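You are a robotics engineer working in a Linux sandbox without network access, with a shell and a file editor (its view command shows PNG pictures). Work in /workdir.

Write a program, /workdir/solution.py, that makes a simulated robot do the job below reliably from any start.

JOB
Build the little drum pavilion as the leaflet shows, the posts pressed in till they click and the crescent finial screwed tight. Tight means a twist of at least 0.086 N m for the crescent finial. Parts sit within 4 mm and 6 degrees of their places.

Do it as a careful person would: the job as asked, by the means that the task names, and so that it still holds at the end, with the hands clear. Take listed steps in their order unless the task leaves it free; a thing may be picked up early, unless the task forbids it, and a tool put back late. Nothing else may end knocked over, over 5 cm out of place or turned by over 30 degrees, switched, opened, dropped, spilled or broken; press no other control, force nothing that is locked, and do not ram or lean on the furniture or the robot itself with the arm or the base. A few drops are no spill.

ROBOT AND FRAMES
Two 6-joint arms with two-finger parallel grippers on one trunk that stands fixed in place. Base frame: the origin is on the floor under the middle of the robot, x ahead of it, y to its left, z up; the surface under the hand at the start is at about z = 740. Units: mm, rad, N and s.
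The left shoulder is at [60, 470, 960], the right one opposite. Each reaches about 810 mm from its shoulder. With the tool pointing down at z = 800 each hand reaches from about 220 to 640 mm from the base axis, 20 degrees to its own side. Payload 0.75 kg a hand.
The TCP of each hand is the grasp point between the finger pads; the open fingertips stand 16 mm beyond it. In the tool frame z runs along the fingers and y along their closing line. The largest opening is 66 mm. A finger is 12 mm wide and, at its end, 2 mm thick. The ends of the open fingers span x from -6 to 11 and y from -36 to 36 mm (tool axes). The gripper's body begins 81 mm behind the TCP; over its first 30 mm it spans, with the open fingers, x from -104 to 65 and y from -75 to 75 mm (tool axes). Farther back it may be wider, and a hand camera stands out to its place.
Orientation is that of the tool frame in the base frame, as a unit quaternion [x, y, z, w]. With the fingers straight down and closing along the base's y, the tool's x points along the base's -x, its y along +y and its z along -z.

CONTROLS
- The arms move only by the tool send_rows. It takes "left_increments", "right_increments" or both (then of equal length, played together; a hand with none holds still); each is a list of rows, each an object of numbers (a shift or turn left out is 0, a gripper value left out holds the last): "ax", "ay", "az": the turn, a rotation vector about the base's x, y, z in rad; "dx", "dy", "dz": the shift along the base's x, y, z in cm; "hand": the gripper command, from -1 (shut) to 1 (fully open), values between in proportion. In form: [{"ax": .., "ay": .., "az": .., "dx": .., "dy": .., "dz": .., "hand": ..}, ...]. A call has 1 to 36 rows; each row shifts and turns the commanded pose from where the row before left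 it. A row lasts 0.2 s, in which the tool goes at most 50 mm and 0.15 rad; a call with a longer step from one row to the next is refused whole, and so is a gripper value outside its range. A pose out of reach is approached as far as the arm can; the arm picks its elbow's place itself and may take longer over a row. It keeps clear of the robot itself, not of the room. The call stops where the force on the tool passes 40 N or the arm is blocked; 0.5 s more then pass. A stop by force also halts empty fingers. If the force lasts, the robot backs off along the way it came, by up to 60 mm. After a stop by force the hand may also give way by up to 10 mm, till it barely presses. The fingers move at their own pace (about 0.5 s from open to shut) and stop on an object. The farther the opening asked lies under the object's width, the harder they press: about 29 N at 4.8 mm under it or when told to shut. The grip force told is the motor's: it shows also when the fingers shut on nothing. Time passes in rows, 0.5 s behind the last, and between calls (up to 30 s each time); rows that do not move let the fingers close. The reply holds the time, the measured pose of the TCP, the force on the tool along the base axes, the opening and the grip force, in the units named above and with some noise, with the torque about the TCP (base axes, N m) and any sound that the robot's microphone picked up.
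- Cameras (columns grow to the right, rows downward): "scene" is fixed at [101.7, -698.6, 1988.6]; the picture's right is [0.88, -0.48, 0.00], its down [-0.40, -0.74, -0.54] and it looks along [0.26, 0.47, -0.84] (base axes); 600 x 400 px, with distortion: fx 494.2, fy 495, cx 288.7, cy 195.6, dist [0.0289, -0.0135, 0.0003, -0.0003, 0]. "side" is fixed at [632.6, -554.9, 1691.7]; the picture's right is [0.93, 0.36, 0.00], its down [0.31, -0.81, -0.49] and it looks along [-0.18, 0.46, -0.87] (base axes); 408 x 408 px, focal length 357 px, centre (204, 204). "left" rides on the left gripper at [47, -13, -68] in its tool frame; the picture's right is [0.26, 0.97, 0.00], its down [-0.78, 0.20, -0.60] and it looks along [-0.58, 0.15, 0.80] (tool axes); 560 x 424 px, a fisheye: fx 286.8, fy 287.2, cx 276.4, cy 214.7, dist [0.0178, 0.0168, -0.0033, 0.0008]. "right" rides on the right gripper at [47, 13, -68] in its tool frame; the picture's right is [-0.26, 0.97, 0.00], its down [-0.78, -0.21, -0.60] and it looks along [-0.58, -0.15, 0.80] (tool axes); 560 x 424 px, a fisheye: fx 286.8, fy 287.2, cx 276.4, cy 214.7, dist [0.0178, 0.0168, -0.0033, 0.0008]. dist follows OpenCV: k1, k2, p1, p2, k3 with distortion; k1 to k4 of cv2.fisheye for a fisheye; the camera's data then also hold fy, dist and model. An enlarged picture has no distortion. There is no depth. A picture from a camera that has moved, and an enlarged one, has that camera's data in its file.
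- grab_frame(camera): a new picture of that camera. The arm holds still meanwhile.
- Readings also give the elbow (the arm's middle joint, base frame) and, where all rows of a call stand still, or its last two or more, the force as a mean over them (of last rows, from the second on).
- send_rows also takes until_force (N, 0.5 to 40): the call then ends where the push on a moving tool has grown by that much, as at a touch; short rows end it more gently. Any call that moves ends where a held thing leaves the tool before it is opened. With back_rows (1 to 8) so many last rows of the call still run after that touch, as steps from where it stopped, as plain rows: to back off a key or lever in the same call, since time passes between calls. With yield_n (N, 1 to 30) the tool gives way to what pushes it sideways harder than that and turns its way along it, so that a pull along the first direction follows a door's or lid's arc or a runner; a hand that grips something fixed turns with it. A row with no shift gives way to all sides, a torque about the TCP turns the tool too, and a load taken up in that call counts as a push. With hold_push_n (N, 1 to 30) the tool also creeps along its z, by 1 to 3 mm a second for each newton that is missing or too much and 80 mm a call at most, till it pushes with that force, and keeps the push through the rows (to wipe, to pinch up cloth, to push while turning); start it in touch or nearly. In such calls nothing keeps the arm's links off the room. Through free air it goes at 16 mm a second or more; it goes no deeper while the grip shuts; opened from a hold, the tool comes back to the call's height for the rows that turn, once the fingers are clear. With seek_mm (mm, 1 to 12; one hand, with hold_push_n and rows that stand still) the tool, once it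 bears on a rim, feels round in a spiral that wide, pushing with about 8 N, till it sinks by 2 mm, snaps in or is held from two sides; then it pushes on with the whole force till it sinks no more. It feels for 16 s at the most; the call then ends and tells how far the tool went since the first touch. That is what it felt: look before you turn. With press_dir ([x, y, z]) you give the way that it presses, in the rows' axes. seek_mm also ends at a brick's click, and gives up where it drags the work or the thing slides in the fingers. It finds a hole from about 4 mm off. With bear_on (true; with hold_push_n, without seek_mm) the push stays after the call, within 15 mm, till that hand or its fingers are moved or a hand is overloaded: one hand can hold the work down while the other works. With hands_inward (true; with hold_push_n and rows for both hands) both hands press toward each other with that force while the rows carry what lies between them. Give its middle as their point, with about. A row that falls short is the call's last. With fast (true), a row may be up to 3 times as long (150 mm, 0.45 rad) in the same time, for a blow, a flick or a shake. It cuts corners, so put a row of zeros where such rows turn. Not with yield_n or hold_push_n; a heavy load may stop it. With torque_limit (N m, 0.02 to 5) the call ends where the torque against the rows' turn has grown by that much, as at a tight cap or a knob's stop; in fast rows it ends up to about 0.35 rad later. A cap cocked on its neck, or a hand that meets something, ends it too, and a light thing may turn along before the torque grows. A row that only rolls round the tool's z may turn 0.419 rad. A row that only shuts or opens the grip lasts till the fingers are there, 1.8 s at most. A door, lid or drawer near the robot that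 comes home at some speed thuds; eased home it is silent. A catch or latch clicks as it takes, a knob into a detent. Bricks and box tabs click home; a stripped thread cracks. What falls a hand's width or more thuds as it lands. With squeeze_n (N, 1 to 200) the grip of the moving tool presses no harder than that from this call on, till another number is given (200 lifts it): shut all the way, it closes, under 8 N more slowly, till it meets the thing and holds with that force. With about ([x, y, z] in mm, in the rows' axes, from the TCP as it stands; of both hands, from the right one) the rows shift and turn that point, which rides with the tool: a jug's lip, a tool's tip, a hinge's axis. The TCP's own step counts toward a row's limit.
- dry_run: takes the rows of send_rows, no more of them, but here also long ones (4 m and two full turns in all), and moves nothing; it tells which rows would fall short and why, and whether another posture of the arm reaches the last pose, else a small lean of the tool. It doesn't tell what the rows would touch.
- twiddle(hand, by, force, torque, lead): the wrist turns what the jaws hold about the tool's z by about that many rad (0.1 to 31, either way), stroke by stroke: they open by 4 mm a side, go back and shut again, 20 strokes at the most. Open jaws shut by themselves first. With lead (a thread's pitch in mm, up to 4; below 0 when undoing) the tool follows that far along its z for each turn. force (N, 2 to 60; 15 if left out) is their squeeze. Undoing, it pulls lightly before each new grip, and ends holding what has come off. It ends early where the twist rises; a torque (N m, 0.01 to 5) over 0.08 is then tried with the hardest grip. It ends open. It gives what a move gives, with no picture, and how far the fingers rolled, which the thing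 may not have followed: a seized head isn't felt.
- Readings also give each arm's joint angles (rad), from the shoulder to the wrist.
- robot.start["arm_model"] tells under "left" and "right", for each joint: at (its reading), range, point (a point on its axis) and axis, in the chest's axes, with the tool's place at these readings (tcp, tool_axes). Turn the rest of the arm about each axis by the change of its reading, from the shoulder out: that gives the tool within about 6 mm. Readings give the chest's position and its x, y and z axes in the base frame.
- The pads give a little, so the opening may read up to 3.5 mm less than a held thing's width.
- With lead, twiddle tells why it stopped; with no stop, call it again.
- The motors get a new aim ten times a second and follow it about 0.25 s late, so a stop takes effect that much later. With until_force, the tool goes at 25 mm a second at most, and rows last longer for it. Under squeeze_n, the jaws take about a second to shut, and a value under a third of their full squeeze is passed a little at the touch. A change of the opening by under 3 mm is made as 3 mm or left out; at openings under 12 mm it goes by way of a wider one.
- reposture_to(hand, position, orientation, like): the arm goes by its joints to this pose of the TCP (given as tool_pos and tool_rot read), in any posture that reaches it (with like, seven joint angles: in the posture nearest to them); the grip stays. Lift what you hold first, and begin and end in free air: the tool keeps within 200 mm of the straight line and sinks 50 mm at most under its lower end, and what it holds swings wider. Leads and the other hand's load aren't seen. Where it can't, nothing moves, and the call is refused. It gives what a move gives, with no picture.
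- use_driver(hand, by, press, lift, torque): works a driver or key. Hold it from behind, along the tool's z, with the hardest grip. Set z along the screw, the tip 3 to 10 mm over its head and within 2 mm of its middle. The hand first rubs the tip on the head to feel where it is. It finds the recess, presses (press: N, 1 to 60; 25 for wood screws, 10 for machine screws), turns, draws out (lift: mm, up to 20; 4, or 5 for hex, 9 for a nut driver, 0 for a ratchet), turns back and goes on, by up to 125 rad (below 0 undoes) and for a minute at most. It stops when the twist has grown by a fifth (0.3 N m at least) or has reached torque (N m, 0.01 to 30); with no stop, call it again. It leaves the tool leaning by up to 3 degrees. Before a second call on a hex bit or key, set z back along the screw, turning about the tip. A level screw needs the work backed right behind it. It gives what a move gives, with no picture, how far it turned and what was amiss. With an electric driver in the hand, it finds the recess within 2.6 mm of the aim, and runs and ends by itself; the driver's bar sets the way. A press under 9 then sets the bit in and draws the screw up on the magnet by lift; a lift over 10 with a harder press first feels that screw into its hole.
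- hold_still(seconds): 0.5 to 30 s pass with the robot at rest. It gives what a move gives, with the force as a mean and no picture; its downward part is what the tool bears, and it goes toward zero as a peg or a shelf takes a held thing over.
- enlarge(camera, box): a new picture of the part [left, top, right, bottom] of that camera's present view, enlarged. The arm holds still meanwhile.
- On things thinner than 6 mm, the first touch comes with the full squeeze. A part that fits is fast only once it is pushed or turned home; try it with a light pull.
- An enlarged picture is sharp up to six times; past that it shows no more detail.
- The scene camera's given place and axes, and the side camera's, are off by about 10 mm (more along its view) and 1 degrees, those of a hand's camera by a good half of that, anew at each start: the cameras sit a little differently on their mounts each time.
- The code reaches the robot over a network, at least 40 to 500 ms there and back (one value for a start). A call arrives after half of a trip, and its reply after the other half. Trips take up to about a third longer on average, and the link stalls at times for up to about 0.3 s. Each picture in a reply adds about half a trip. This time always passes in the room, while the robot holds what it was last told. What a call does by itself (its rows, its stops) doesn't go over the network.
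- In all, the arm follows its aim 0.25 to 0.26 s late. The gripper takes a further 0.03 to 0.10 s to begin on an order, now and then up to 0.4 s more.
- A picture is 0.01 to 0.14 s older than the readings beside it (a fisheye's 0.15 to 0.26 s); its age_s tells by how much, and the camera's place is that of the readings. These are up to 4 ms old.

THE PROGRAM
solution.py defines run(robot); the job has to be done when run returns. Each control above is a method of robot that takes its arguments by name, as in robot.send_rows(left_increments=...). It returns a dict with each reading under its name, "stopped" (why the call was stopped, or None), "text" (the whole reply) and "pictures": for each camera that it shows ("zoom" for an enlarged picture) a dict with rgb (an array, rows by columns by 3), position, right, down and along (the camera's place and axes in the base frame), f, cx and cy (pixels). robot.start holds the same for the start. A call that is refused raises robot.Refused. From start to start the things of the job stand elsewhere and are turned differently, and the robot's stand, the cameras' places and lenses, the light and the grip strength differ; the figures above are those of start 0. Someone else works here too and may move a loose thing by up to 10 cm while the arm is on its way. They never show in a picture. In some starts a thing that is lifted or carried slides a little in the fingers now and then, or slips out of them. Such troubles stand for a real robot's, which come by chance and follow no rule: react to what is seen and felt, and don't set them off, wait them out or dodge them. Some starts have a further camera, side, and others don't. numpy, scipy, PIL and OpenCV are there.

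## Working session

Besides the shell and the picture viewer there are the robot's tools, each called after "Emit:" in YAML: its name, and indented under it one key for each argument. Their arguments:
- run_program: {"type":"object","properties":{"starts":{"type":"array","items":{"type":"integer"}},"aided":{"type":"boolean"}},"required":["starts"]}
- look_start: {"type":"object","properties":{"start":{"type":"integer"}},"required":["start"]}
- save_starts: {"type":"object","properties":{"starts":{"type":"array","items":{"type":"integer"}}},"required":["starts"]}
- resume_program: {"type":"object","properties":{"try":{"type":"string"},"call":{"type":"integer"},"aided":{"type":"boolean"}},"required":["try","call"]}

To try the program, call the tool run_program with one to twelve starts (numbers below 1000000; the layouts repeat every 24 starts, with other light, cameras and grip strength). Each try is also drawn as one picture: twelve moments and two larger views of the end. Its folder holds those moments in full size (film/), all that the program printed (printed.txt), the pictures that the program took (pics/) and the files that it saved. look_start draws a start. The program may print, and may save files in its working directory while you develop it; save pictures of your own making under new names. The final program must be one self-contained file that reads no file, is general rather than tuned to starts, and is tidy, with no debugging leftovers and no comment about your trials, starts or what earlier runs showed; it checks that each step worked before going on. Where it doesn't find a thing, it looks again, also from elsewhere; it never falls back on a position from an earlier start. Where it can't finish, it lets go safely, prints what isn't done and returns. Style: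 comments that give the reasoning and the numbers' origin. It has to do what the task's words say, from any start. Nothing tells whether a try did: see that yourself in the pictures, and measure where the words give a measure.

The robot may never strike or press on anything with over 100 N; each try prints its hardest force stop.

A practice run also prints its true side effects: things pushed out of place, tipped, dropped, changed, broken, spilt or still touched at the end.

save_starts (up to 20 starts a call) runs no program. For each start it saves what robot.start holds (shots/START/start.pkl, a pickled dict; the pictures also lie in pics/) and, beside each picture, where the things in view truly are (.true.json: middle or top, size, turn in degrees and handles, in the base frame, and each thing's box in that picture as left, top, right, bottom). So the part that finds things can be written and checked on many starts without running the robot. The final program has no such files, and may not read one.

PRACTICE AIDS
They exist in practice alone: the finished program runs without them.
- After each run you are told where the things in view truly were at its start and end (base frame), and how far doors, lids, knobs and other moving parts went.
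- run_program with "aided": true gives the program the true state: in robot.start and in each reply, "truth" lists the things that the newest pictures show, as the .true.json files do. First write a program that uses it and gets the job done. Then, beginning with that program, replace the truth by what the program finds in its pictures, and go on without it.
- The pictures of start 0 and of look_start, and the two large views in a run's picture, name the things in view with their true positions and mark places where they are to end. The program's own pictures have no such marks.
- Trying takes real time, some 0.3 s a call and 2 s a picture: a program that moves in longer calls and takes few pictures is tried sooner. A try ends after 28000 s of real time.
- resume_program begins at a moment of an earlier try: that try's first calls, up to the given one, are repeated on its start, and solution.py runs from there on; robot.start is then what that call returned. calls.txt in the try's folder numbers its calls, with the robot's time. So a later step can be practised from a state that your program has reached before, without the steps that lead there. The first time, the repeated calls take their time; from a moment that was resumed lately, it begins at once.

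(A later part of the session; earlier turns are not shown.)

```bash
cd /workdir && ls && wc -l src/*.py dev/*.py && cat mk.sh && cat src/a_geometry.py
```

```text
dev
mk.sh
pics
runs
shots
solution.py
src
start0
summ.py
tmp
v.sh
   176 src/a_geometry.py
    61 src/b_kinematics.py
   234 src/c_vision.py
    83 src/d_belief.py
   126 src/e_parts.py
   162 src/f_arm.py
   173 src/g_bench.py
   131 src/h_handling.py
    68 src/k_job.py
    28 dev/a1.py
    29 dev/a10.py
     8 dev/a11.py
    24 dev/a12.py
    27 dev/a13.py
    27 dev/a14.py
    23 dev/a2.py
    40 dev/a3.py
    22 dev/a4.py
    43 dev/a5.py
    10 dev/a6.py
    14 dev/a7.py
     5 dev/a8.py
     4 dev/a9.py
    34 dev/aid.py
    45 dev/base.py
    44 dev/cal.py
     1 dev/ck.py
    27 dev/e1.py
    44 dev/e2.py
    26 dev/e3.py
    16 dev/e4.py
     4 dev/ed.py
    15 dev/errs.py
    51 dev/geo.py
    62 dev/lib0.py
    55 dev/lib1.py
    11 dev/m1.py
    18 dev/meas.py
    15 dev/mont.py
     6 dev/sel.py
    63 dev/shim.py
    38 dev/t1.py
    17 dev/t2.py
    24 dev/t3.py
     9 dev/tilt.py
     7 dev/tr.py
  2150 total
#!/bin/bash
# mk.sh            -> final file;  mk.sh shim [aid t1 ...] -> with dev additions
cd /workdir
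python3 - "$@" <<'PY'
import glob,sys
s='\n\n'.join(open(f).read() for f in sorted(glob.glob('src/[a-y]_*.py')))
for n in sys.argv[1:]: s+='\n'+open(f'dev/{n}.py').read()
compile(s,'solution.py','exec'); open('solution.py','w').write(s)
PY
from functools import cached_property, lru_cache
from itertools import product

import cv2
import numpy as np
from scipy.spatial import ConvexHull
from scipy.spatial.transform import Rotation

# ---------------------------------------------------------------------------
# Poses and solids (mm and rad; a pose is a 4 x 4 matrix)
# ---------------------------------------------------------------------------
DEG = np.pi / 180
UP = np.array([0.0, 0.0, 1.0])
inv, norm = np.linalg.inv, np.linalg.norm


def frame(turn=(0, 0, 0), shift=(0, 0, 0)):
    pose = np.eye(4)
    pose[:3, :3] = cv2.Rodrigues(np.array(turn, float))[0]
    pose[:3, 3] = shift
    return pose


def at(x=0.0, y=0.0, z=0.0, yaw=0.0):
    return frame((0, 0, yaw), (x, y, z))


def nudge(step):
    """The pose for six numbers: a rotation vector and a shift."""
    return frame(step[:3], step[3:])


def six(pose):
    return np.r_[Rotation.from_matrix(pose[:3, :3]).as_rotvec(), pose[:3, 3]]


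def apply(pose, points):
    return np.asarray(points, float) @ pose[:3, :3].T + pose[:3, 3]


def unit(v):
    return v / (norm(v, axis=-1, keepdims=True) + 1e-12)


def wrap(angle):
    return (angle + np.pi) % (2 * np.pi) - np.pi


def yaw_of(pose):
    return np.arctan2(pose[1, 0], pose[0, 0])


def lean_of(pose):
    return np.arccos(np.clip(pose[2, 2], -1, 1))


def between(a, b, share):
    """The pose that share of the straight way from a to b."""
    pose = frame(six(b @ inv(a))[:3] * share) @ a
    pose[:3, 3] = a[:3, 3] + share * (b[:3, 3] - a[:3, 3])
    return pose


def spread(turn, shift):
    """A pose's covariance from standard deviations in degrees and mm."""
    return np.diag(np.r_[np.ones(3) * turn * DEG, np.ones(3) * shift] ** 2)


class Solid:
    """A convex body. Its tone tells how its outline differs from what lies behind it."""

    def __init__(self, points, tone=None):
        self.points, self.tone = np.array(points, float), tone
        hull = ConvexHull(self.points)
        self.planes = np.unique(hull.equations.round(5), axis=0)
        face, side = np.nonzero(hull.neighbors > np.arange(len(hull.neighbors))[:, None])
        normals = np.stack([hull.equations[face, :3], hull.equations[hull.neighbors[face, side], :3]], 1)
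        ends = np.stack([hull.simplices[face, (side + 1) % 3], hull.simplices[face, (side + 2) % 3]], 1)
        bent = norm(normals[:, 0] - normals[:, 1], axis=1) > 1e-4
        self.edges, self.normals = self.points[ends[bent]], normals[bent]
        self.middle = self.points.mean(0)
        self.radius = norm(self.points - self.middle, axis=1).max()

    def moved(self, pose):
        return Solid(apply(pose, self.points), self.tone)

    def outline(self, eye):
        """The edges between a face that the eye sees and one that it doesn't."""
        seen = np.einsum("ekj,ej->ek", self.normals, eye - self.edges[:, 0]) > 0
        return self.edges[seen[:, 0] != seen[:, 1]]

    def gap(self, points):
        """About how far each point lies outside (below 0: inside)."""
        return (points @ self.planes[:, :3].T + self.planes[:, 3]).max(-1)

    def entry(self, eye, points, margin):
        """Where the rays from the eye enter the swollen body (1 is at the point; inf: they miss)."""
        rate = (points - eye) @ self.planes[:, :3].T + 1e-12
        cut = (margin - self.planes[:, 3] - self.planes[:, :3] @ eye) / rate
        first = np.where(rate < 0, cut, -np.inf).max(1)
        last = np.where(rate > 0, cut, np.inf).min(1)
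        return np.where((first < last) & (last > 0), first, np.inf)


class Rim:
    """A closed line on a flat face, such as the mouth of a hole, seen only from the face's side."""

    def __init__(self, points, tone, normal=UP):
        points = np.array(points, float)
        self.edges = np.stack([points, np.roll(points, 1, 0)], 1)
        self.middle, self.tone, self.normal = points.mean(0), tone, np.array(normal, float)
        swollen = points + 1.2 * unit(points - self.middle)
        self.patch = Solid(np.vstack([swollen, swollen - self.normal]), tone)

    def outline(self, eye):
        return self.edges if unit(eye - self.middle) @ self.normal > 0.12 else self.edges[:0]


class Shape:
    def __init__(self, solids, rims=()):
        self.solids, self.rims = list(solids), list(rims)
        self.points = np.vstack([solid.points for solid in self.solids])
        self.middle = (self.points.min(0) + self.points.max(0)) / 2
        self.radius = norm(self.points - self.middle, axis=1).max()

    def gap(self, points):
        return np.min([solid.gap(points) for solid in self.solids], 0)

    @cached_property
    def corners(self):
        return thinned(self.points)

    @cached_property
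    def cloud(self):
        """Points along all edges."""
        edges = np.vstack([solid.edges for solid in self.solids])
        return thinned(np.vstack([self.points] + [np.linspace(a, b, int(norm(b - a) / 4) + 2) for a, b in edges]))


def thinned(points):
    return points[np.unique(np.floor(points / 4), axis=0, return_index=True)[1]]


def clearance(shape, pose, obstacles, enough=30.0):
    """The least distance to any (shape, pose). Convex bodies come closest at an edge or a corner."""
    back = inv(pose)
    for other, place in obstacles:
        local = back @ place
        if shape.gap(apply(local, other.middle)) - other.radius < enough:
            enough = min(enough, shape.gap(apply(local, other.cloud)).min(),
                         other.gap(apply(inv(local), shape.corners)).min())
    return enough


def rectangle(length, width, z, x=0.0, y=0.0):
    return [(x + a * length / 2, y + b * width / 2, z) for a, b in ((1, 1), (-1, 1), (-1, -1), (1, -1))]


def circle(radius, z, x=0.0, y=0.0, sides=24):
    angles = np.arange(sides) * 2 * np.pi / sides
    return [(x + radius * np.cos(a), y + radius * np.sin(a), z) for a in angles]


def block(length, width, foot, top, x=0.0, y=0.0, tone=None):
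    return Solid(rectangle(length, width, foot, x, y) + rectangle(length, width, top, x, y), tone)


def bevelled(length, width, foot, top, tone, bevel=0.6):
    """A block with its edges broken."""
    rings = [rectangle(length - 2 * a, width - 2 * b, z) for a, b, c in bevel * (1 - np.eye(3)) for z in (foot + c, top - c)]
    return Solid(np.vstack(rings), tone)


def turned(profile, tone=None):
    """A convex piece of lathe work from (radius, height) pairs."""
    return Solid([point for radius, z in profile for point in circle(radius, z)], tone)
```

```bash
cd /workdir && cat src/b_kinematics.py src/c_vision.py src/d_belief.py
```

```text
# ---------------------------------------------------------------------------
# The arms' kinematics (lengths as in robot.start["arm_model"], less its locked third joint)
# ---------------------------------------------------------------------------
HANDS = ("left", "right")
SIDE = {"left": 1, "right": -1}
OTHER = {"left": "right", "right": "left"}
SHOULDER = {hand: np.array([60.0, 470.0 * SIDE[hand], 960.0]) for hand in HANDS}
CRANK, UPPER_ARM, FOREARM, WRIST = 59.55, 300.0, 300.0, 199.75
JOINT_LOW = np.array([-3.054, -1.815, 0.035, -3.054, -1.832, -3.054])
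JOINT_HIGH = np.array([3.054, 1.221, 3.106, 3.054, 2.199, 3.054])
# Where a hand's camera is meant to sit in the tool frame.
MOUNT = {"left": frame((-0.5442, -0.4184, 1.2642), (47.4, -12.6, -67.9)),
         "right": frame((-0.4479, -0.5824, 1.7600), (47.4, 12.6, -67.9))}


def links(hand, q):
    """The frames of the six joints, and last the tool's."""
    side = SIDE[hand]
    frames = [frame((0, 0, -side * q[0]), SHOULDER[hand])]
    for turn, shift in (((0, q[1], 0), (0, 0, 0)), ((0, q[2] - np.pi / 2, 0), (CRANK, 0, UPPER_ARM)),
                        ((-side * q[3], 0, 0), (FOREARM, 0, 0)), ((0, q[4], 0), (0, 0, 0)),
                        ((-side * q[5], 0, 0), (0, 0, 0)), ((0, np.pi / 2, 0), (WRIST, 0, 0))):
        frames.append(frames[-1] @ frame(turn, shift))
    return frames


def forward(hand, q):
    return links(hand, q)[-1]


def jacobian(hand, q):
    """The tool's turn (rows 0 to 2) and shift along the base's axes for each joint."""
    frames, side = links(hand, q), SIDE[hand]
    axes = np.array([sign * f[:3, k] for f, k, sign in zip(frames, (2, 1, 1, 0, 1, 0), (-side, 1, 1, -side, 1, -side))])
    return np.vstack([axes.T, np.cross(axes, [frames[-1][:3, 3] - f[:3, 3] for f in frames[:6]]).T])


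def inverse(hand, pose, near=None):
    """Joint angles for a tool pose, elbow up (None: too far). The wrist is bent down, or is the one closer to near."""
    side = SIDE[hand]
    wrist = pose[:3, 3] - WRIST * pose[:3, 2] - SHOULDER[hand]
    upper, crank, span = np.hypot(CRANK, UPPER_ARM), np.arctan2(CRANK, UPPER_ARM), norm(wrist)
    if not 30 < span < upper + FOREARM:
        return None
    heading = np.arctan2(wrist[1], wrist[0])
    raised = np.arccos((upper ** 2 + span ** 2 - FOREARM ** 2) / (2 * upper * span))
    shoulder = np.arccos(wrist[2] / span) - raised - crank
    elbow = np.pi - np.arccos((upper ** 2 + FOREARM ** 2 - span ** 2) / (2 * upper * FOREARM)) + crank
    forearm = frame((0, 0, heading)) @ frame((0, shoulder + elbow - np.pi / 2, 0))
    m = (inv(forearm) @ pose @ frame((0, -np.pi / 2, 0)))[:3, :3]
    q = np.array([-side * heading, shoulder, elbow, -side * np.arctan2(m[1, 0], -m[2, 0]),
                  np.arccos(np.clip(m[0, 0], -1, 1)), -side * np.arctan2(m[0, 1], m[0, 2])])
    if near is None:
        return q
    flipped = np.r_[q[:3], wrap(q[3] + np.pi), -q[4], wrap(q[5] + np.pi)]
    return min((q, flipped), key=lambda option: abs(option[3] - near[3]))


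def pointing(heading, tilt, point=(0, 0, 0)):
    """A tool pose with the fingers tilted from straight down toward the heading, closing across it."""
    return at(*point, heading) @ frame((0, np.pi - tilt, 0))
# ---------------------------------------------------------------------------
# Pictures, and the fitting of a shape's outline to their edges
# ---------------------------------------------------------------------------
# A tone weighs the logarithms of red, green and blue so that a thing scores higher than its
# surroundings. Only differences across an edge are used: exposure and colour cast cancel.
# The second number is the least difference that counts as an edge; the wood's grain stays under it.
TONES = {
    "dark": ((-0.5, -0.4, -0.1), 0.20),
    "green": ((-1.0, 1.0, 0.0), 0.14),
    "red": ((1.0, -1.2, 0.0), 0.16),
    "gold": ((0.6, 0.3, -1.0), 0.16),
    "pale": ((-0.5, 0.9, 0.1), 0.07),
    "any": (None, 0.07),
}
DIRECTIONS = 16


class Picture:
    def __init__(self, data, camera):
        self.camera, self.rgb = camera, np.ascontiguousarray(data["rgb"])
        self.size = np.array(self.rgb.shape[1::-1])
        self.focal = np.array([data["f"], data.get("fy", data["f"])], float)
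        self.centre = np.array([data["cx"], data["cy"]], float) - 0.5  # told from the corner of the first pixel
        self.model, self.dist = data.get("model"), np.array(data.get("dist", np.zeros(5)), float)
        self.told = np.eye(4)
        axes = np.array([data["right"], data["down"], data["along"]]).T
        self.told[:3, :3], self.told[:3, 3] = Rotation.from_matrix(axes).as_matrix(), data["position"]
        # The 12 grey levels keep the grain of nearly black pixels out of the logarithm.
        self.log = np.log(cv2.GaussianBlur(np.float32(self.rgb), (0, 0), 0.8) + 12)
        self.light = cv2.GaussianBlur(255 * (np.float32(self.rgb) / 255) ** 2.2, (0, 0), 0.8)
        self.tables = {}

    def project(self, points):
        """Pixels of points that are given in the camera's frame."""
        side, depth = points[..., :2], points[..., 2:]
        if self.model == "fisheye":
            radius = norm(side, axis=-1, keepdims=True) + 1e-9
            angle = np.minimum(np.arctan2(radius, depth), 1.6)
            flat = side / radius * angle * np.polyval(np.r_[self.dist[::-1], 1], angle ** 2)
        else:
            flat = side / np.maximum(depth, 1e-3)
            if self.model:  # the tangential terms stay under 0.2 px
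                flat = flat * np.polyval([*self.dist[[4, 1, 0]], 1], np.minimum((flat ** 2).sum(-1, keepdims=True), 1))
        return self.centre + self.focal * flat

    def rays(self, pixels):
        """Unit rays in the camera's frame."""
        flat = (np.asarray(pixels, float) - self.centre) / self.focal
        seen = radius = norm(flat, axis=-1, keepdims=True) + 1e-9
        terms = np.r_[self.dist[::-1], 1] if self.model == "fisheye" else [*self.dist[[4, 1, 0]], 1]
        for _ in range(6):
            radius = seen / np.polyval(terms, radius ** 2)
        angle = radius if self.model == "fisheye" else np.arctan(radius)
        return np.concatenate([flat / seen * np.sin(angle), np.cos(angle)], -1)

    def shows(self, pixels, border=4):
        inside = ((pixels > border) & (pixels < self.size - 1 - border)).all(-1)
        if self.model == "fisheye":  # the lens leaves the corners black
            inside &= norm((pixels - self.centre) / self.focal, axis=-1) < 1.1
        return inside

    def sample(self, image, pixels):
        pixels = pixels.astype(np.float32)
        return cv2.remap(image, pixels[..., 0], pixels[..., 1], cv2.INTER_LINEAR, borderMode=cv2.BORDER_REPLICATE)

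    def distances(self, tone):
        """For each outward direction, every pixel's distance to the next edge of that tone."""
        if tone not in self.tables:
            weights, least = TONES[tone]
            # A step of height h, blurred as here, has a slope of about h / 3.2 a pixel; Sobel gives 8 times it.
            dx, dy = (cv2.Sobel(self.log, cv2.CV_32F, a, 1 - a) * (-0.4 / least) for a in (1, 0))
            if weights is None:
                best = np.argmax(dx ** 2 + dy ** 2, -1)[..., None]
                dx, dy = (np.take_along_axis(d, best, -1)[..., 0] for d in (dx, dy))
            else:
                dx, dy = dx @ np.float32(weights), dy @ np.float32(weights)
            rows, cols = np.nonzero(cv2.Canny(np.int16(dx * 100), np.int16(dy * 100), 80, 130, L2gradient=True))
            angle = np.arctan2(dy[rows, cols], dx[rows, cols])
            tables = []
            for k in range(DIRECTIONS // (2 if weights is None else 1)):
                along = np.cos(angle - k * 2 * np.pi / DIRECTIONS)
                alike = (np.abs(along) if weights is None else along) > np.cos(24 * DEG)
                free = np.ones(dx.shape, np.uint8)
                free[rows[alike], cols[alike]] = 0
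                tables.append(cv2.distanceTransform(free, cv2.DIST_L2, 3))
            self.tables[tone] = np.array(tables)
        return self.tables[tone]


class Outline:
    """Points on a shape's visible outline in one picture, for its pose in the camera's frame."""

    def __init__(self, picture, shape, pose, screens=(), count=260, border=4):
        eye = inv(pose)[:3, 3]
        pieces = [piece for piece in shape.solids + shape.rims if piece.tone]
        edges = [piece.outline(eye) for piece in pieces]
        owner = np.repeat(np.arange(len(pieces)), [len(e) for e in edges])
        edges = np.vstack(edges)
        along = edges[:, 1] - edges[:, 0]
        # About one point for each pixel at first; they are thinned out once the hidden ones are gone.
        length = np.cumsum(norm(unit(edges[:, 1] - eye) - unit(edges[:, 0] - eye), axis=1)) * picture.focal[0]
        marks = np.arange(0, length[-1], max(1.5, length[-1] / 3000))
        index = np.searchsorted(length, marks)
        share = (length[index] - marks) / (np.diff(length, prepend=0)[index] + 1e-9)
        points, along, owner = edges[index, 1] - share[:, None] * along[index], along[index], owner[index]
        keep = np.nonzero(picture.shows(picture.project(apply(pose, points)), border))[0]
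        keep = keep[::len(keep) // (2 * count) + 1]
        tones = np.array([piece.tone for piece in pieces])
        for solid in shape.solids:
            entry = solid.entry(eye, points[keep], -0.05)
            hidden = entry < 0.999
            if solid.tone:  # an outline before a piece of the same stuff hardly shows
                alike = np.array([isinstance(p, Solid) and p is not solid and p.tone == solid.tone for p in pieces])
                hidden |= alike[owner[keep]] & np.isfinite(solid.entry(eye, points[keep], 0.1))
            keep = keep[~hidden]
        for screen, place, margin in screens:
            local = inv(place) @ pose
            for solid in screen.solids + [rim.patch for rim in screen.rims if rim.tone == "dark"]:
                entry = solid.entry(apply(local, eye), apply(local, points[keep]), margin)
                keep = keep[np.where(tones[owner[keep]] == solid.tone, np.isinf(entry), entry > 0.999)]
        keep = keep[::len(keep) // count + 1]
        self.points, owner = points[keep], owner[keep]
        self.tones = tones[owner]
        outward = unit(np.cross(along[keep], self.points - eye))
        middles = np.array([piece.middle for piece in pieces])[owner]
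        outward *= np.sign(((self.points - middles) * outward).sum(1))[:, None]
        self.pixels = picture.project(apply(pose, self.points))
        tangent = unit(picture.project(apply(pose, self.points + 0.05 * unit(along[keep]))) - self.pixels)
        self.normals = tangent[:, ::-1] * (1, -1)
        beyond = picture.project(apply(pose, self.points + 0.05 * outward)) - self.pixels
        self.normals *= np.sign((self.normals * beyond).sum(1))[:, None]
        self.scale = picture.focal[0] / norm(self.points - eye, axis=1)  # pixels for each mm
        self.picture, self.pose = picture, pose

    def slopes(self):
        """How the pixels move with a nudge of the pose: points x 2 x 6."""
        steps = np.diag([1e-4] * 3 + [1e-2] * 3)
        moved = [self.picture.project(apply(self.pose @ nudge(step), self.points)) for step in steps]
        return np.stack([(pixels - self.pixels) / step.sum() for pixels, step in zip(moved, steps)], -1)

    def misses(self, pixels):
        """Distances to the next fitting edge, for many trial outlines at once."""
        width, height = self.picture.size
        cols, rows = np.rint(pixels[..., 0]).astype(int), np.rint(pixels[..., 1]).astype(int)
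        spots = rows.clip(0, height - 1) * width + cols.clip(0, width - 1)
        heading = np.rint(np.arctan2(self.normals[:, 1], self.normals[:, 0]) * DIRECTIONS / (2 * np.pi)).astype(int)
        result = np.empty(spots.shape, np.float32)
        for tone in set(self.tones):
            tables, mine = self.picture.distances(tone), self.tones == tone
            result[..., mine] = tables.ravel()[spots[..., mine] + heading[mine] % len(tables) * width * height]
        return result

    def offsets(self, reach):
        """How far outward of each point the best edge lies, finer than a pixel (nan: there is none)."""
        steps = np.arange(-reach - 3, reach + 4)
        line = self.pixels[:, None] + steps[:, None] * self.normals[:, None]
        beside = (self.normals[:, ::-1] * (1, -1))[:, None]
        log, light = (sum(self.picture.sample(image, line + k * beside) for k in (-1, 0, 1)) / 3
                      for image in (self.picture.log, self.picture.light))
        drop = log[:, :-4] - log[:, 4:]
        strength = np.empty(drop.shape[:2])
        for tone in set(self.tones):
            (weights, least), mine = TONES[tone], self.tones == tone
            strength[mine] = (np.abs(drop[mine]).max(-1) if weights is None else drop[mine] @ weights) / least
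        # A lens blurs light, not grey levels: placed by the latter, an edge would lie 0.3 px to the dark side.
        slope = norm(light[:, 1:-3] - light[:, 3:-1], axis=-1)
        before, here, after = slope[:, :-2], slope[:, 1:-1], slope[:, 2:]
        peak = (here >= before) & (here > after) & (strength[:, 1:-1] > 0.8)
        place = steps[3:-3] + 0.5 * (after - before) / np.maximum(2 * here - before - after, 1e-6)
        merit = np.where(peak, np.minimum(strength[:, 1:-1], 4) / (1 + (2 * steps[3:-3] / reach) ** 2), 0)
        best = merit.argmax(1)
        each = np.arange(len(best))
        return np.where(merit[each, best] > 0, place[each, best], np.nan)


def search(outline, covariance):
    """The nudge, within the covariance, that lays the outline on most edges: a shrinking random search."""
    slopes = outline.slopes() @ np.linalg.cholesky(covariance + 1e-12 * np.eye(6))
    _, sizes, axes = np.linalg.svd(slopes.reshape(-1, 6), full_matrices=False)
    sizes = sizes / np.sqrt(len(slopes))  # pixels for one standard deviation along each axis
    if sizes[0] < 1.2:
        return np.zeros(6)
    slopes = (slopes @ axes.T).reshape(-1, 6).astype(np.float32)
    dice = np.random.default_rng(0)
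    trials = dice.normal(size=(2500, 6)) * np.where(sizes > sizes[0] / 4, 1.25, 0.6)
    reach = max(sizes[0] / 2, 3)
    while True:
        pixels = outline.pixels.astype(np.float32) + (np.float32(trials) @ slopes.T).reshape(len(trials), -1, 2)
        cost = np.minimum(outline.misses(pixels) / reach, 1).mean(1) + 0.005 * (trials ** 2).sum(1)
        best = trials[np.argsort(cost)[:40]]
        if reach < 2.5:
            return np.linalg.cholesky(covariance + 1e-12 * np.eye(6)) @ axes.T @ best[0]
        reach *= 0.7
        scatter = np.minimum(0.4 * reach / (sizes + 1e-9), 0.6) * dice.uniform(0.3, 1.3, (600, 1))
        trials = np.vstack([best, best[(40 * dice.random(600) ** 2).astype(int)] + dice.normal(size=(600, 6)) * scatter])


class Fit:
    """A shape's pose in a camera's frame, fitted from a guess and the guess's covariance.

    support is the share of the outline that lies on edges. weight and pull tell what the picture
    alone says of a nudge d of the fitted pose: its cost is d.weight.d / 2 - pull.d.
    """

    def __init__(self, picture, shape, guess, covariance, screens=()):
        self.pose, self.support, self.count = guess, 0.0, 0
        self.outline = Outline(picture, shape, guess, screens, count=150)
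        if len(self.outline.points) < 15:
            return
        self.pose = guess @ nudge(search(self.outline, covariance))
        prior = inv(covariance + 1e-12 * np.eye(6))
        for reach in (5, 3, 2):
            self.outline = outline = Outline(picture, shape, self.pose, screens)
            offsets = outline.offsets(reach) if len(outline.points) else np.zeros(0)
            found = np.isfinite(offsets)
            if found.sum() < 12:
                self.support = 0.0
                return
            slopes = np.einsum("ni,nij->nj", outline.normals, outline.slopes())[found]
            # An edge is good to half a pixel and the shapes to 0.12 mm; neighbours err alike,
            # so a whole outline counts as about 30 separate measurements.
            error = np.hypot(0.5, 0.12 * outline.scale[found])
            offsets, step, moved = offsets[found], np.zeros(6), six(inv(guess) @ self.pose)
            for slack in (reach, reach / 2, 1, 1):
                rest = offsets - slopes @ step
                trust = min(1, 30 / len(found)) / error ** 2 / (1 + (rest / (1.5 * slack * error)) ** 2) ** 2
                self.weight = (slopes.T * trust) @ slopes
                step = np.linalg.solve(self.weight + prior, (slopes.T * trust) @ offsets - prior @ moved)
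            rest = offsets - slopes @ step
            self.pose, self.pull = self.pose @ nudge(step), (slopes.T * trust) @ rest
            self.count = int((np.abs(rest) < 2.2 * error).sum())
            self.support = self.count / len(found)
        moved = six(inv(guess) @ self.pose)
        self.surprise = np.sqrt(moved @ prior @ moved)
# ---------------------------------------------------------------------------
# One Kalman filter for all that is uncertain: the arms' errors, the cameras' mounts, the parts' poses
# ---------------------------------------------------------------------------
def adjoint(pose):
    """Takes a nudge in the pose's own frame to the frame that the pose is given in."""
    turn = pose[:3, :3]
    return np.block([[turn, np.zeros((3, 3))], [np.cross(np.eye(3), pose[:3, 3]) @ turn, turn]])


class Unknown:
    """A pose, or six joint angles, with six rows in the filter's covariance."""

    def __init__(self, value, rows):
        self.value, self.rows = value, rows

    def shift(self, step):
        self.value = self.value + step if self.value.ndim == 1 else self.value @ nudge(step)


class Place:
    """A pose in the room, and how it moves with each unknown that it hangs on."""

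    def __init__(self, pose=np.eye(4), slopes=()):
        self.pose, self.slopes = pose, tuple(slopes)

    def then(self, unknown):
        pose = self.pose @ unknown.value
        return Place(pose, self.slopes + ((unknown, adjoint(pose)),))

    def moved(self, pose):
        return Place(self.pose @ pose, self.slopes)


class Belief:
    def __init__(self):
        self.unknowns, self.covariance = [], np.zeros((0, 0))

    def add(self, value, covariance):
        size = len(self.covariance)
        self.unknowns.append(Unknown(value, slice(size, size + 6)))
        self.covariance = np.pad(self.covariance, (0, 6))
        self.loosen(self.unknowns[-1], covariance)
        return self.unknowns[-1]

    def loosen(self, unknown, covariance):
        self.covariance[unknown.rows, unknown.rows] += covariance

    def reset(self, unknown, value, covariance):
        unknown.value = value
        self.covariance[unknown.rows] = self.covariance[:, unknown.rows] = 0
        self.loosen(unknown, covariance)

    def relation(self, a, b):
        """Place b's pose in place a, and the nudge of it that each number in the filter makes."""
        slopes = np.zeros((6, len(self.covariance)))
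        for place, sign in ((a, -1), (b, 1)):
            for unknown, slope in place.slopes:
                slopes[:, unknown.rows] += sign * slope
        return inv(a.pose) @ b.pose, adjoint(inv(b.pose)) @ slopes

    def expect(self, a, b):
        pose, slopes = self.relation(a, b)
        return pose, slopes @ self.covariance @ slopes.T

    def rehang(self, unknown, carrier, place):
        """From now on the unknown stands for the place's pose in the carrier."""
        change = np.eye(len(self.covariance))
        unknown.value, change[unknown.rows] = self.relation(carrier, place)
        self.covariance = change @ self.covariance @ change.T

    def learn(self, a, b, pose, weight, pull=np.zeros(6)):
        """Takes in that place b() was measured at this pose in place a(); weight and pull as in Fit."""
        total = np.zeros(len(self.covariance))
        for _ in range(3):  # at first the errors are degrees, too large for one linear step
            now, slopes = self.relation(a(), b())
            shared = self.covariance @ slopes.T
            gain = shared @ inv(np.eye(6) + weight @ slopes @ shared)
            step = gain @ (pull - weight @ (six(inv(pose) @ now) - slopes @ total)) - total
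            total += step
            for unknown in self.unknowns:
                unknown.shift(step[unknown.rows])
        self.covariance -= gain @ weight @ shared.T
        self.covariance = (self.covariance + self.covariance.T) / 2
```

```bash
cd /workdir && cat src/e_parts.py src/f_arm.py
```

```text
# ---------------------------------------------------------------------------
# The kit and the hand, as measured from close-up pictures
# ---------------------------------------------------------------------------
TABLE = 740.0
TRAY_TOP, BASE_TOP = TABLE + 8, TABLE + 26
PAD = np.array([3.6, 0.0, 16.0])  # the middle of a fingertip's edge, in the tool frame
WIDE_OPEN = 66.0
BOTH = (1, -1)


@lru_cache(None)
def finger_shape(opening):
    """The fingers taper and toe in, so that their very tips meet."""
    corners = [(-1.37, -0.1, 16), (8.59, -0.1, 16), (-1.37, 1.5, 16), (8.59, 1.69, 16),
               (-26.4, 6.9, -54), (22.5, 6.9, -54), (-26.4, 30, -54), (22.5, 32.8, -54)]
    return Shape(Solid([(x, s * (opening / 2 + y), z) for x, y, z in corners], "dark") for s in BOTH)


@lru_cache(None)
def hand_shape(hand, opening):
    carriages = [block(44, 30, -75, -54, y=s * (opening / 2 + 20), tone="dark") for s in BOTH]
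    body = [block(46, 150, -98, -73, tone="dark"), block(70, 72, -228, -98, x=-5, tone="dark"),
            block(76, 46, -140, -92, x=-68, tone="dark"), block(36, 32, -98, -58, 50, -14 * SIDE[hand], "dark")]
    return Shape(finger_shape(opening).solids + carriages + body)


FOREARM_SHAPE = Shape([block(FOREARM + 40, 64, -28, 28, x=-FOREARM / 2, tone="dark")])
TRUNK = Shape([block(400, 1240, 780, 860)])  # the plate that the arms stand on, with the margin that they keep


class Kind:
    """A sort of part. Its frame has z up as it is built in.

    twins: in how many turns about z it looks the same (0: it is round).
    grips: points to pinch; headings: the ways the hand may face there; width: what the fingers close on.
    deep: how far the fingertips reach past the point; spare: how much wider they open, in all.
    depth: how far it sinks from the first touch to its seat; play: how far off it may come down.
    """

    def __init__(self, name, shape, twins, grips=(), headings=(), width=0, deep=0, spare=0, depth=0, play=0):
        self.name, self.shape, self.twins = name, shape, twins
        self.grips, self.headings = grips, np.array(headings) * DEG
        self.width, self.deep, self.opening = width, deep, min(round(width + spare), WIDE_OPEN)
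        self.depth, self.play = depth, play


ANY_WAY = range(0, 360, 15)
LYING = frame((0, np.pi / 2, 0))

# The base's frame is in the middle of its top; its front, with the plaque's slot, is toward -y.
BASE = Kind("base", Shape(
    [block(220, 144, -14, 0), block(226, 150, -26, -14)],
    [Rim(circle(5.15, 0, 75 * a, 36 * b), "dark") for a, b in product(BOTH, BOTH)]
    + [Rim(circle(3.77, 0, 98 * s, -60), "dark") for s in BOTH]
    + [Rim(rectangle(11.4, 57.5, 0, 23 * s), "dark") for s in BOTH]
    + [Rim(rectangle(81.7, 4.4, 0, 0, -59), "dark"), Rim(rectangle(219.8, 143.8, 0), "any")]),
    twins=1, grips=[(0, 0, -4)], headings=(90, 270), width=34.6, deep=4, spare=6)
CRADLE = Kind("cradle", Shape(
    [bevelled(10, 56, 0, 21.2, "dark")]
    + [bevelled(10, 8, -26, 39.1, "dark").moved(frame((s * np.pi / 4, 0, 0), (0, 0, 39.5))) for s in BOTH]),
    twins=2, grips=[(0, 0, 39.5)], headings=(90, 270), width=10, deep=4, spare=14, depth=14, play=0.4)
DRUM = Kind("drum", Shape(
    [turned([(radius, s * z) for radius, z in ((26.6, 29.5), (25.9, 35.3)) for s in BOTH], "red").moved(LYING)]
    + [turned([(25.9, s * 35.6), (24.4, s * 46.5)], "any").moved(LYING) for s in BOTH]),
    twins=2, grips=[(0, 0, 0)], headings=(0, 180), width=53, deep=9, spare=13, depth=3, play=1.0)
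PLAQUE = Kind("plaque", Shape([block(80, 3, 0, 40, tone="green")]),
              twins=2, grips=[(x, 0, 34) for x in (0, -15, 15, -30, 30)], headings=(0, 180), width=3, deep=5, spare=9,
              depth=14, play=0.4)
BEATER = Kind("beater", Shape(
    [turned([(3, 0), (3, 55)], "any"), turned([(4, 55), (7, 57.8), (7, 70.9), (3.9, 74)], "any")]),
    twins=0, grips=[(0, 0, 64.5)], headings=ANY_WAY, width=14, deep=6, spare=14, depth=14, play=0.4)
POST = Kind("post", Shape(
    [turned([(4.5, 0), (4.5, 13)], "dark"), turned([(6.92, 13), (6.92, 125)], "dark"),
     turned([(3.5, 125), (3.5, 132.7), (1.8, 136)], "dark")]),
    twins=0, grips=[(0, 0, z) for z in (75, 90, 105)], headings=ANY_WAY, width=14, deep=8, spare=16,
    depth=13, play=0.4)
BEAM = Kind("beam", Shape([bevelled(180, 16, 0, 13.3, "any")], [Rim(circle(4.4, 13.3, 75 * s), "dark") for s in BOTH]),
            twins=2, grips=[(0, 0, 7.5)], headings=(0, 180), width=16, deep=3, spare=12, depth=11, play=0.7)
ROOF = Kind("roof", Shape(
    [block(190, 104, 0, 7), Solid(rectangle(208, 123.6, 7) + rectangle(208, 123.6, 10) + rectangle(40, 38, 39.6), "green"),
     block(33.4, 33.4, 39.6, 56.6, tone="red"), turned([(2.4, 56.6), (2.4, 92)], "any")]),
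    twins=2, grips=[(0, 0, 50)], headings=(0, 90, 180, 270), width=34, deep=5, spare=20, depth=7, play=0.7)
DOME = Kind("dome", Shape(
    [turned([(16.1, 0), (16.1, 4.6)], "gold"),
     turned([(17.7, 4.6), (18.8, 7), (19.5, 11), (18.6, 16), (14.7, 21), (10.6, 24.5), (7, 27)], "gold")],
    [Rim(circle(3.3, 27), "dark")]),
    twins=0, grips=[(0, 0, 11.5)], headings=ANY_WAY, width=39, deep=6, spare=14, depth=35.4, play=0.5)
FINIAL = Kind("finial", Shape(
    [turned([(8.95, 0), (8.95, 12), (3, 16.5)], "gold"),
     Solid([(11 * np.cos(a), 1.5 * s, 26 + 11 * np.sin(a)) for a in np.arange(140, 401, 20) * DEG for s in BOTH], "gold")]),
    twins=2, grips=[(0, 0, 8)], headings=(0, 30, 150, 180, 210, 330), width=17.6, deep=3, spare=14, depth=3, play=0.4)

# A tray's frame is in the middle of its top, with y away from the robot.
TRAY = Kind("tray", Shape([block(250, 310, -8, 0)], [Rim(rectangle(250, 310, 0), "pale")]), twins=2)
RACKS = Kind("tray with the racks", Shape(
    TRAY.shape.solids + [block(100, 20, 0, 12, 60, -100), block(204, 77, 0, 11, 1, 17.5), block(201, 32, 0, 16, -6.5, 115)],
    TRAY.shape.rims), twins=1)
RACKED = ([(PLAQUE, at(60, -100))] + [(CRADLE, at(x, 17.5)) for x in (-25, -85)]
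          + [(BEATER, at(x, 17.5)) for x in (90, 40)] + [(POST, at(x, 115, 3)) for x in (75, 20, -35, -90)])
ON_TABLE = spread((0.05, 0.05, 3), (4, 4, 0.05))


class Thing:
    """One part or tray. Its pose is kept relative to its carrier: an arm, the base, or None for the room."""

    def __init__(self, belief, kind, pose, covariance):
        self.belief, self.kind, self.shape, self.carrier = belief, kind, kind.shape, None
        self.where = belief.add(pose, covariance)

    def place(self):
        return (self.carrier.place() if self.carrier else Place()).then(self.where)

    @property
    def pose(self):
        return self.place().pose

    def slack(self):
        """The covariance of what may happen to it unnoticed. Between the fingers it can only swivel and slide."""
        if isinstance(self.carrier, Arm):
            pads = adjoint(inv(self.where.value) @ at(*PAD) @ at(z=-5))
            return pads @ spread((1.5, 4, 1.5), (3, 0.6, 3)) @ pads.T
        return spread(2, 2) if self.carrier else ON_TABLE

    def hang_on(self, carrier):
        self.belief.rehang(self.where, carrier.place() if carrier else Place(), self.place())
        self.carrier = carrier
# ---------------------------------------------------------------------------
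# An arm: where its tool and camera truly are, and moves that allow for its joints' friction
# ---------------------------------------------------------------------------
# A joint comes to rest off its command: it sags under the hand's weight, and friction holds it back.
# Both grow with the weight's lever about it. Fitted to the readings, this leaves about 0.7 mm at the tool.
SAG = np.array([0, 41.5, 23.4, 40, 40, 0]) * 1e-6  # rad for each mm of lever
FRICTION = np.array([1.6, 2.2, 5.5, 3.3, 3.2, 1.3]) * 1e-3
LOAD_FRICTION = np.array([0, 23.6, 0, 0, 0, 0]) * 1e-6
PLAY = spread(0.15, 0.5)  # what the fixed errors of the joints leave unexplained at each stop
STIFFNESS = np.array([200, 200, 200, 60, 60, 30]) * 1000.0  # N mm for each rad that a joint is held off


class Setback(Exception):
    """Something didn't work out; the step may be tried again."""


class Arm:
    def __init__(self, robot, belief, hand):
        self.robot, self.belief, self.hand = robot, belief, hand
        # The stated errors: degrees in the joints, millimetres in the stand, about 6 mm and 0.5 degrees in the mount.
        self.root = belief.add(at(*SHOULDER[hand]), spread(0.2, 7))
        self.offsets = belief.add(np.zeros(6), np.eye(6) * (1.8 * DEG) ** 2)
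        self.play = belief.add(np.eye(4), PLAY)
        self.mount = belief.add(MOUNT[hand], spread(0.45, (3.5, 4, 6.5)))
        self.lens = Picture(robot.start["pictures"][hand], hand)
        self.owed, self.sense = np.zeros(3), np.ones(6)
        self.held = self.command = None
        self.read(robot.start)
        self.aim = self.q

    def read(self, reply):
        # The tool's pose is told more finely than the joints are.
        coarse = np.delete(reply[self.hand + "_joint angles"], 2)
        fine = inverse(self.hand, frame(Rotation.from_quat(reply[self.hand + "_tool_rot"]).as_rotvec(),
                                        reply[self.hand + "_tool_pos"]), coarse)
        self.q = coarse if fine is None else fine
        self.opening, self.force = reply[self.hand + "_opening"], np.array(reply[self.hand + "_force"])
        self.text = reply.get("text", "")
        self.belief.reset(self.play, np.eye(4), PLAY)

    def place(self):
        root = Place().then(self.root).moved(at(*-SHOULDER[self.hand]))
        q = self.q + self.offsets.value
        tool = forward(self.hand, q)
        slope = adjoint(root.pose @ at(*tool[:3, 3])) @ jacobian(self.hand, q)
        return Place(root.pose @ tool, root.slopes + ((self.offsets, slope),)).then(self.play)

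    def eye(self):
        return self.place().then(self.mount)

    @property
    def pose(self):
        return self.place().pose

    @property
    def stand(self):
        return self.root.value @ at(*-SHOULDER[self.hand])

    def pose_at(self, q):
        return self.stand @ forward(self.hand, q + self.offsets.value)

    def joints_for(self, pose):
        """The readings at which the tool truly has this pose (None: out of reach)."""
        q = inverse(self.hand, inv(self.stand) @ pose)
        if q is None:
            return None
        q = q - self.offsets.value
        # Near a straight elbow or wrist, the robot's joints no longer follow the rows as they are meant.
        usable = (q > JOINT_LOW + 0.1).all() and (q < JOINT_HIGH - 0.1).all() and q[2] > 0.45 and q[4] > 0.2
        return q if usable else None

    def strain(self, pose):
        """How awkward a pose is for this arm: about 0 to 3, inf if it can't be had."""
        q = self.joints_for(pose)
        if q is None:
            return np.inf
        return (max(0, 1.1 - q[2]) / 0.4) ** 2 + (max(0, 0.6 - q[4]) / 0.25) ** 2 + 0.3 * q[3] ** 2 + 0.1 * q[5] ** 2

    def bodies(self, q=None):
        """The hand and the forearm as (shape, pose)."""
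        tool = self.pose if q is None else self.pose_at(q)
        wrist = self.stand @ links(self.hand, (self.q if q is None else q) + self.offsets.value)[3]
        return [(hand_shape(self.hand, round(self.opening)), tool), (FOREARM_SHAPE, wrist)]

    def snap(self, points=None, border=14):
        """A picture by the hand's camera, enlarged as far as these points of the room stay in it."""
        if points is None:
            data = self.robot.grab_frame(camera=self.hand)["pictures"][self.hand]
        else:
            size = self.lens.size
            pixels = self.lens.project(apply(inv(self.eye().pose), points)).clip(0, size)
            half = np.clip(np.ptp(pixels, axis=0).max() / 2 + border, size[0] / 12, size[1] / 2)  # sharp up to 6 times
            middle = np.clip((pixels.min(0) + pixels.max(0)) / 2, half, size - half)
            box = [int(value) for value in (*(middle - half), *(middle + half))]
            data = self.robot.enlarge(camera=self.hand, box=box)["pictures"]["zoom"]
        self.belief.loosen(self.play, PLAY)
        return Picture(data, self.hand)

    def reposture(self, q):
        """Goes there by the joints. Only this makes known where the commanded pose is."""
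        pose = forward(self.hand, q)
        self.read(self.robot.reposture_to(hand=self.hand, position=pose[:3, 3].tolist(),
                                          orientation=Rotation.from_matrix(pose[:3, :3]).as_quat().tolist(),
                                          like=np.insert(q, 2, 0).tolist()))
        self.command, self.aim, self.owed = q, self.q, np.zeros(3)

    def send(self, commands, opening=None, **options):
        """Sends commands for the joints as rows of the tool's pose."""
        rows, start = [], self.q
        for q in commands:
            before, after = forward(self.hand, self.command), forward(self.hand, q)
            turn, shift = six(after @ inv(before))[:3], after[:3, 3] - before[:3, 3] + self.owed
            count = int(max(norm(turn) / 0.149, norm(shift) / 49.5)) + 1
            row = dict(zip(("ax", "ay", "az", "dx", "dy", "dz"), (np.r_[turn, shift / 10] / count).tolist()))
            rows += [row if opening is None else {**row, "hand": 2 * opening / WIDE_OPEN - 1}] * count
            self.command, self.owed = q, np.zeros(3)
        for first in range(0, len(rows), 36):
            reply = self.robot.send_rows(**{self.hand + "_increments": rows[first:first + 36]}, **options)
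            self.read(reply)
            if reply["stopped"] or "out of reach" in self.text:
                self.relax()
                raise Setback(f"the {self.hand} arm was stopped: {reply['stopped'] or 'out of reach'}")
        self.belief.loosen(self.offsets, np.eye(6) * (0.04 * DEG) ** 2 * norm(self.q - start))

    def lag(self, q, sense):
        """Readings less commands at these joint angles, after each joint turned in this sense (1 or -1)."""
        slopes = jacobian(self.hand, q)
        lever = -slopes[5] + np.cross(slopes[:3].T, 120 * forward(self.hand, q)[:3, 2])[:, 2]  # the hand's weight lies 120 mm back
        return SAG * lever - sense * (FRICTION + LOAD_FRICTION * np.abs(lever))

    def follow(self, path, opening=None, rest=1, **options):
        """Leads the joints' readings through the path, each command ahead by its joint's lag."""
        commands = []
        for q in path:
            self.sense = np.where(np.abs(q - self.aim) > 1e-4, np.sign(q - self.aim), self.sense)
            ready = self.aim - self.lag(self.aim, self.sense)
            if not commands and np.abs(ready - self.command).max() > 0.004:
                commands.append(ready)  # first take up the friction, so that all joints set off together
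            commands.append(q - self.lag(q, self.sense))
            self.aim = q
        self.send(commands + commands[-1:] * rest, opening, **options)

    def learn_lag(self):
        """After a move through free air: a share of its error, such as a load's sag, is made up in the next."""
        self.owed = 0.3 * (forward(self.hand, self.aim) - forward(self.hand, self.q))[:3, 3].clip(-8, 8)

    def line(self, end, step, start=None):
        """Joint angles along the straight way to a tool pose, about step mm apart."""
        start = self.pose_at(self.aim) if start is None else start
        way = six(inv(start) @ end)
        count = int(np.hypot(norm(way[3:]), 200 * norm(way[:3])) / step) + 1
        path = [self.joints_for(between(start, end, (k + 1) / count)) for k in range(count)]
        if any(q is None for q in path):
            raise Setback(f"the {self.hand} arm doesn't reach")
        return path

    def set_opening(self, opening, **options):
        self.send([self.command], opening, **options)

    def relax(self):
        """Takes all push off: the commands go to the middle of the friction around where the joints are."""
        self.reposture(self.q - self.lag(self.q, 0))
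```

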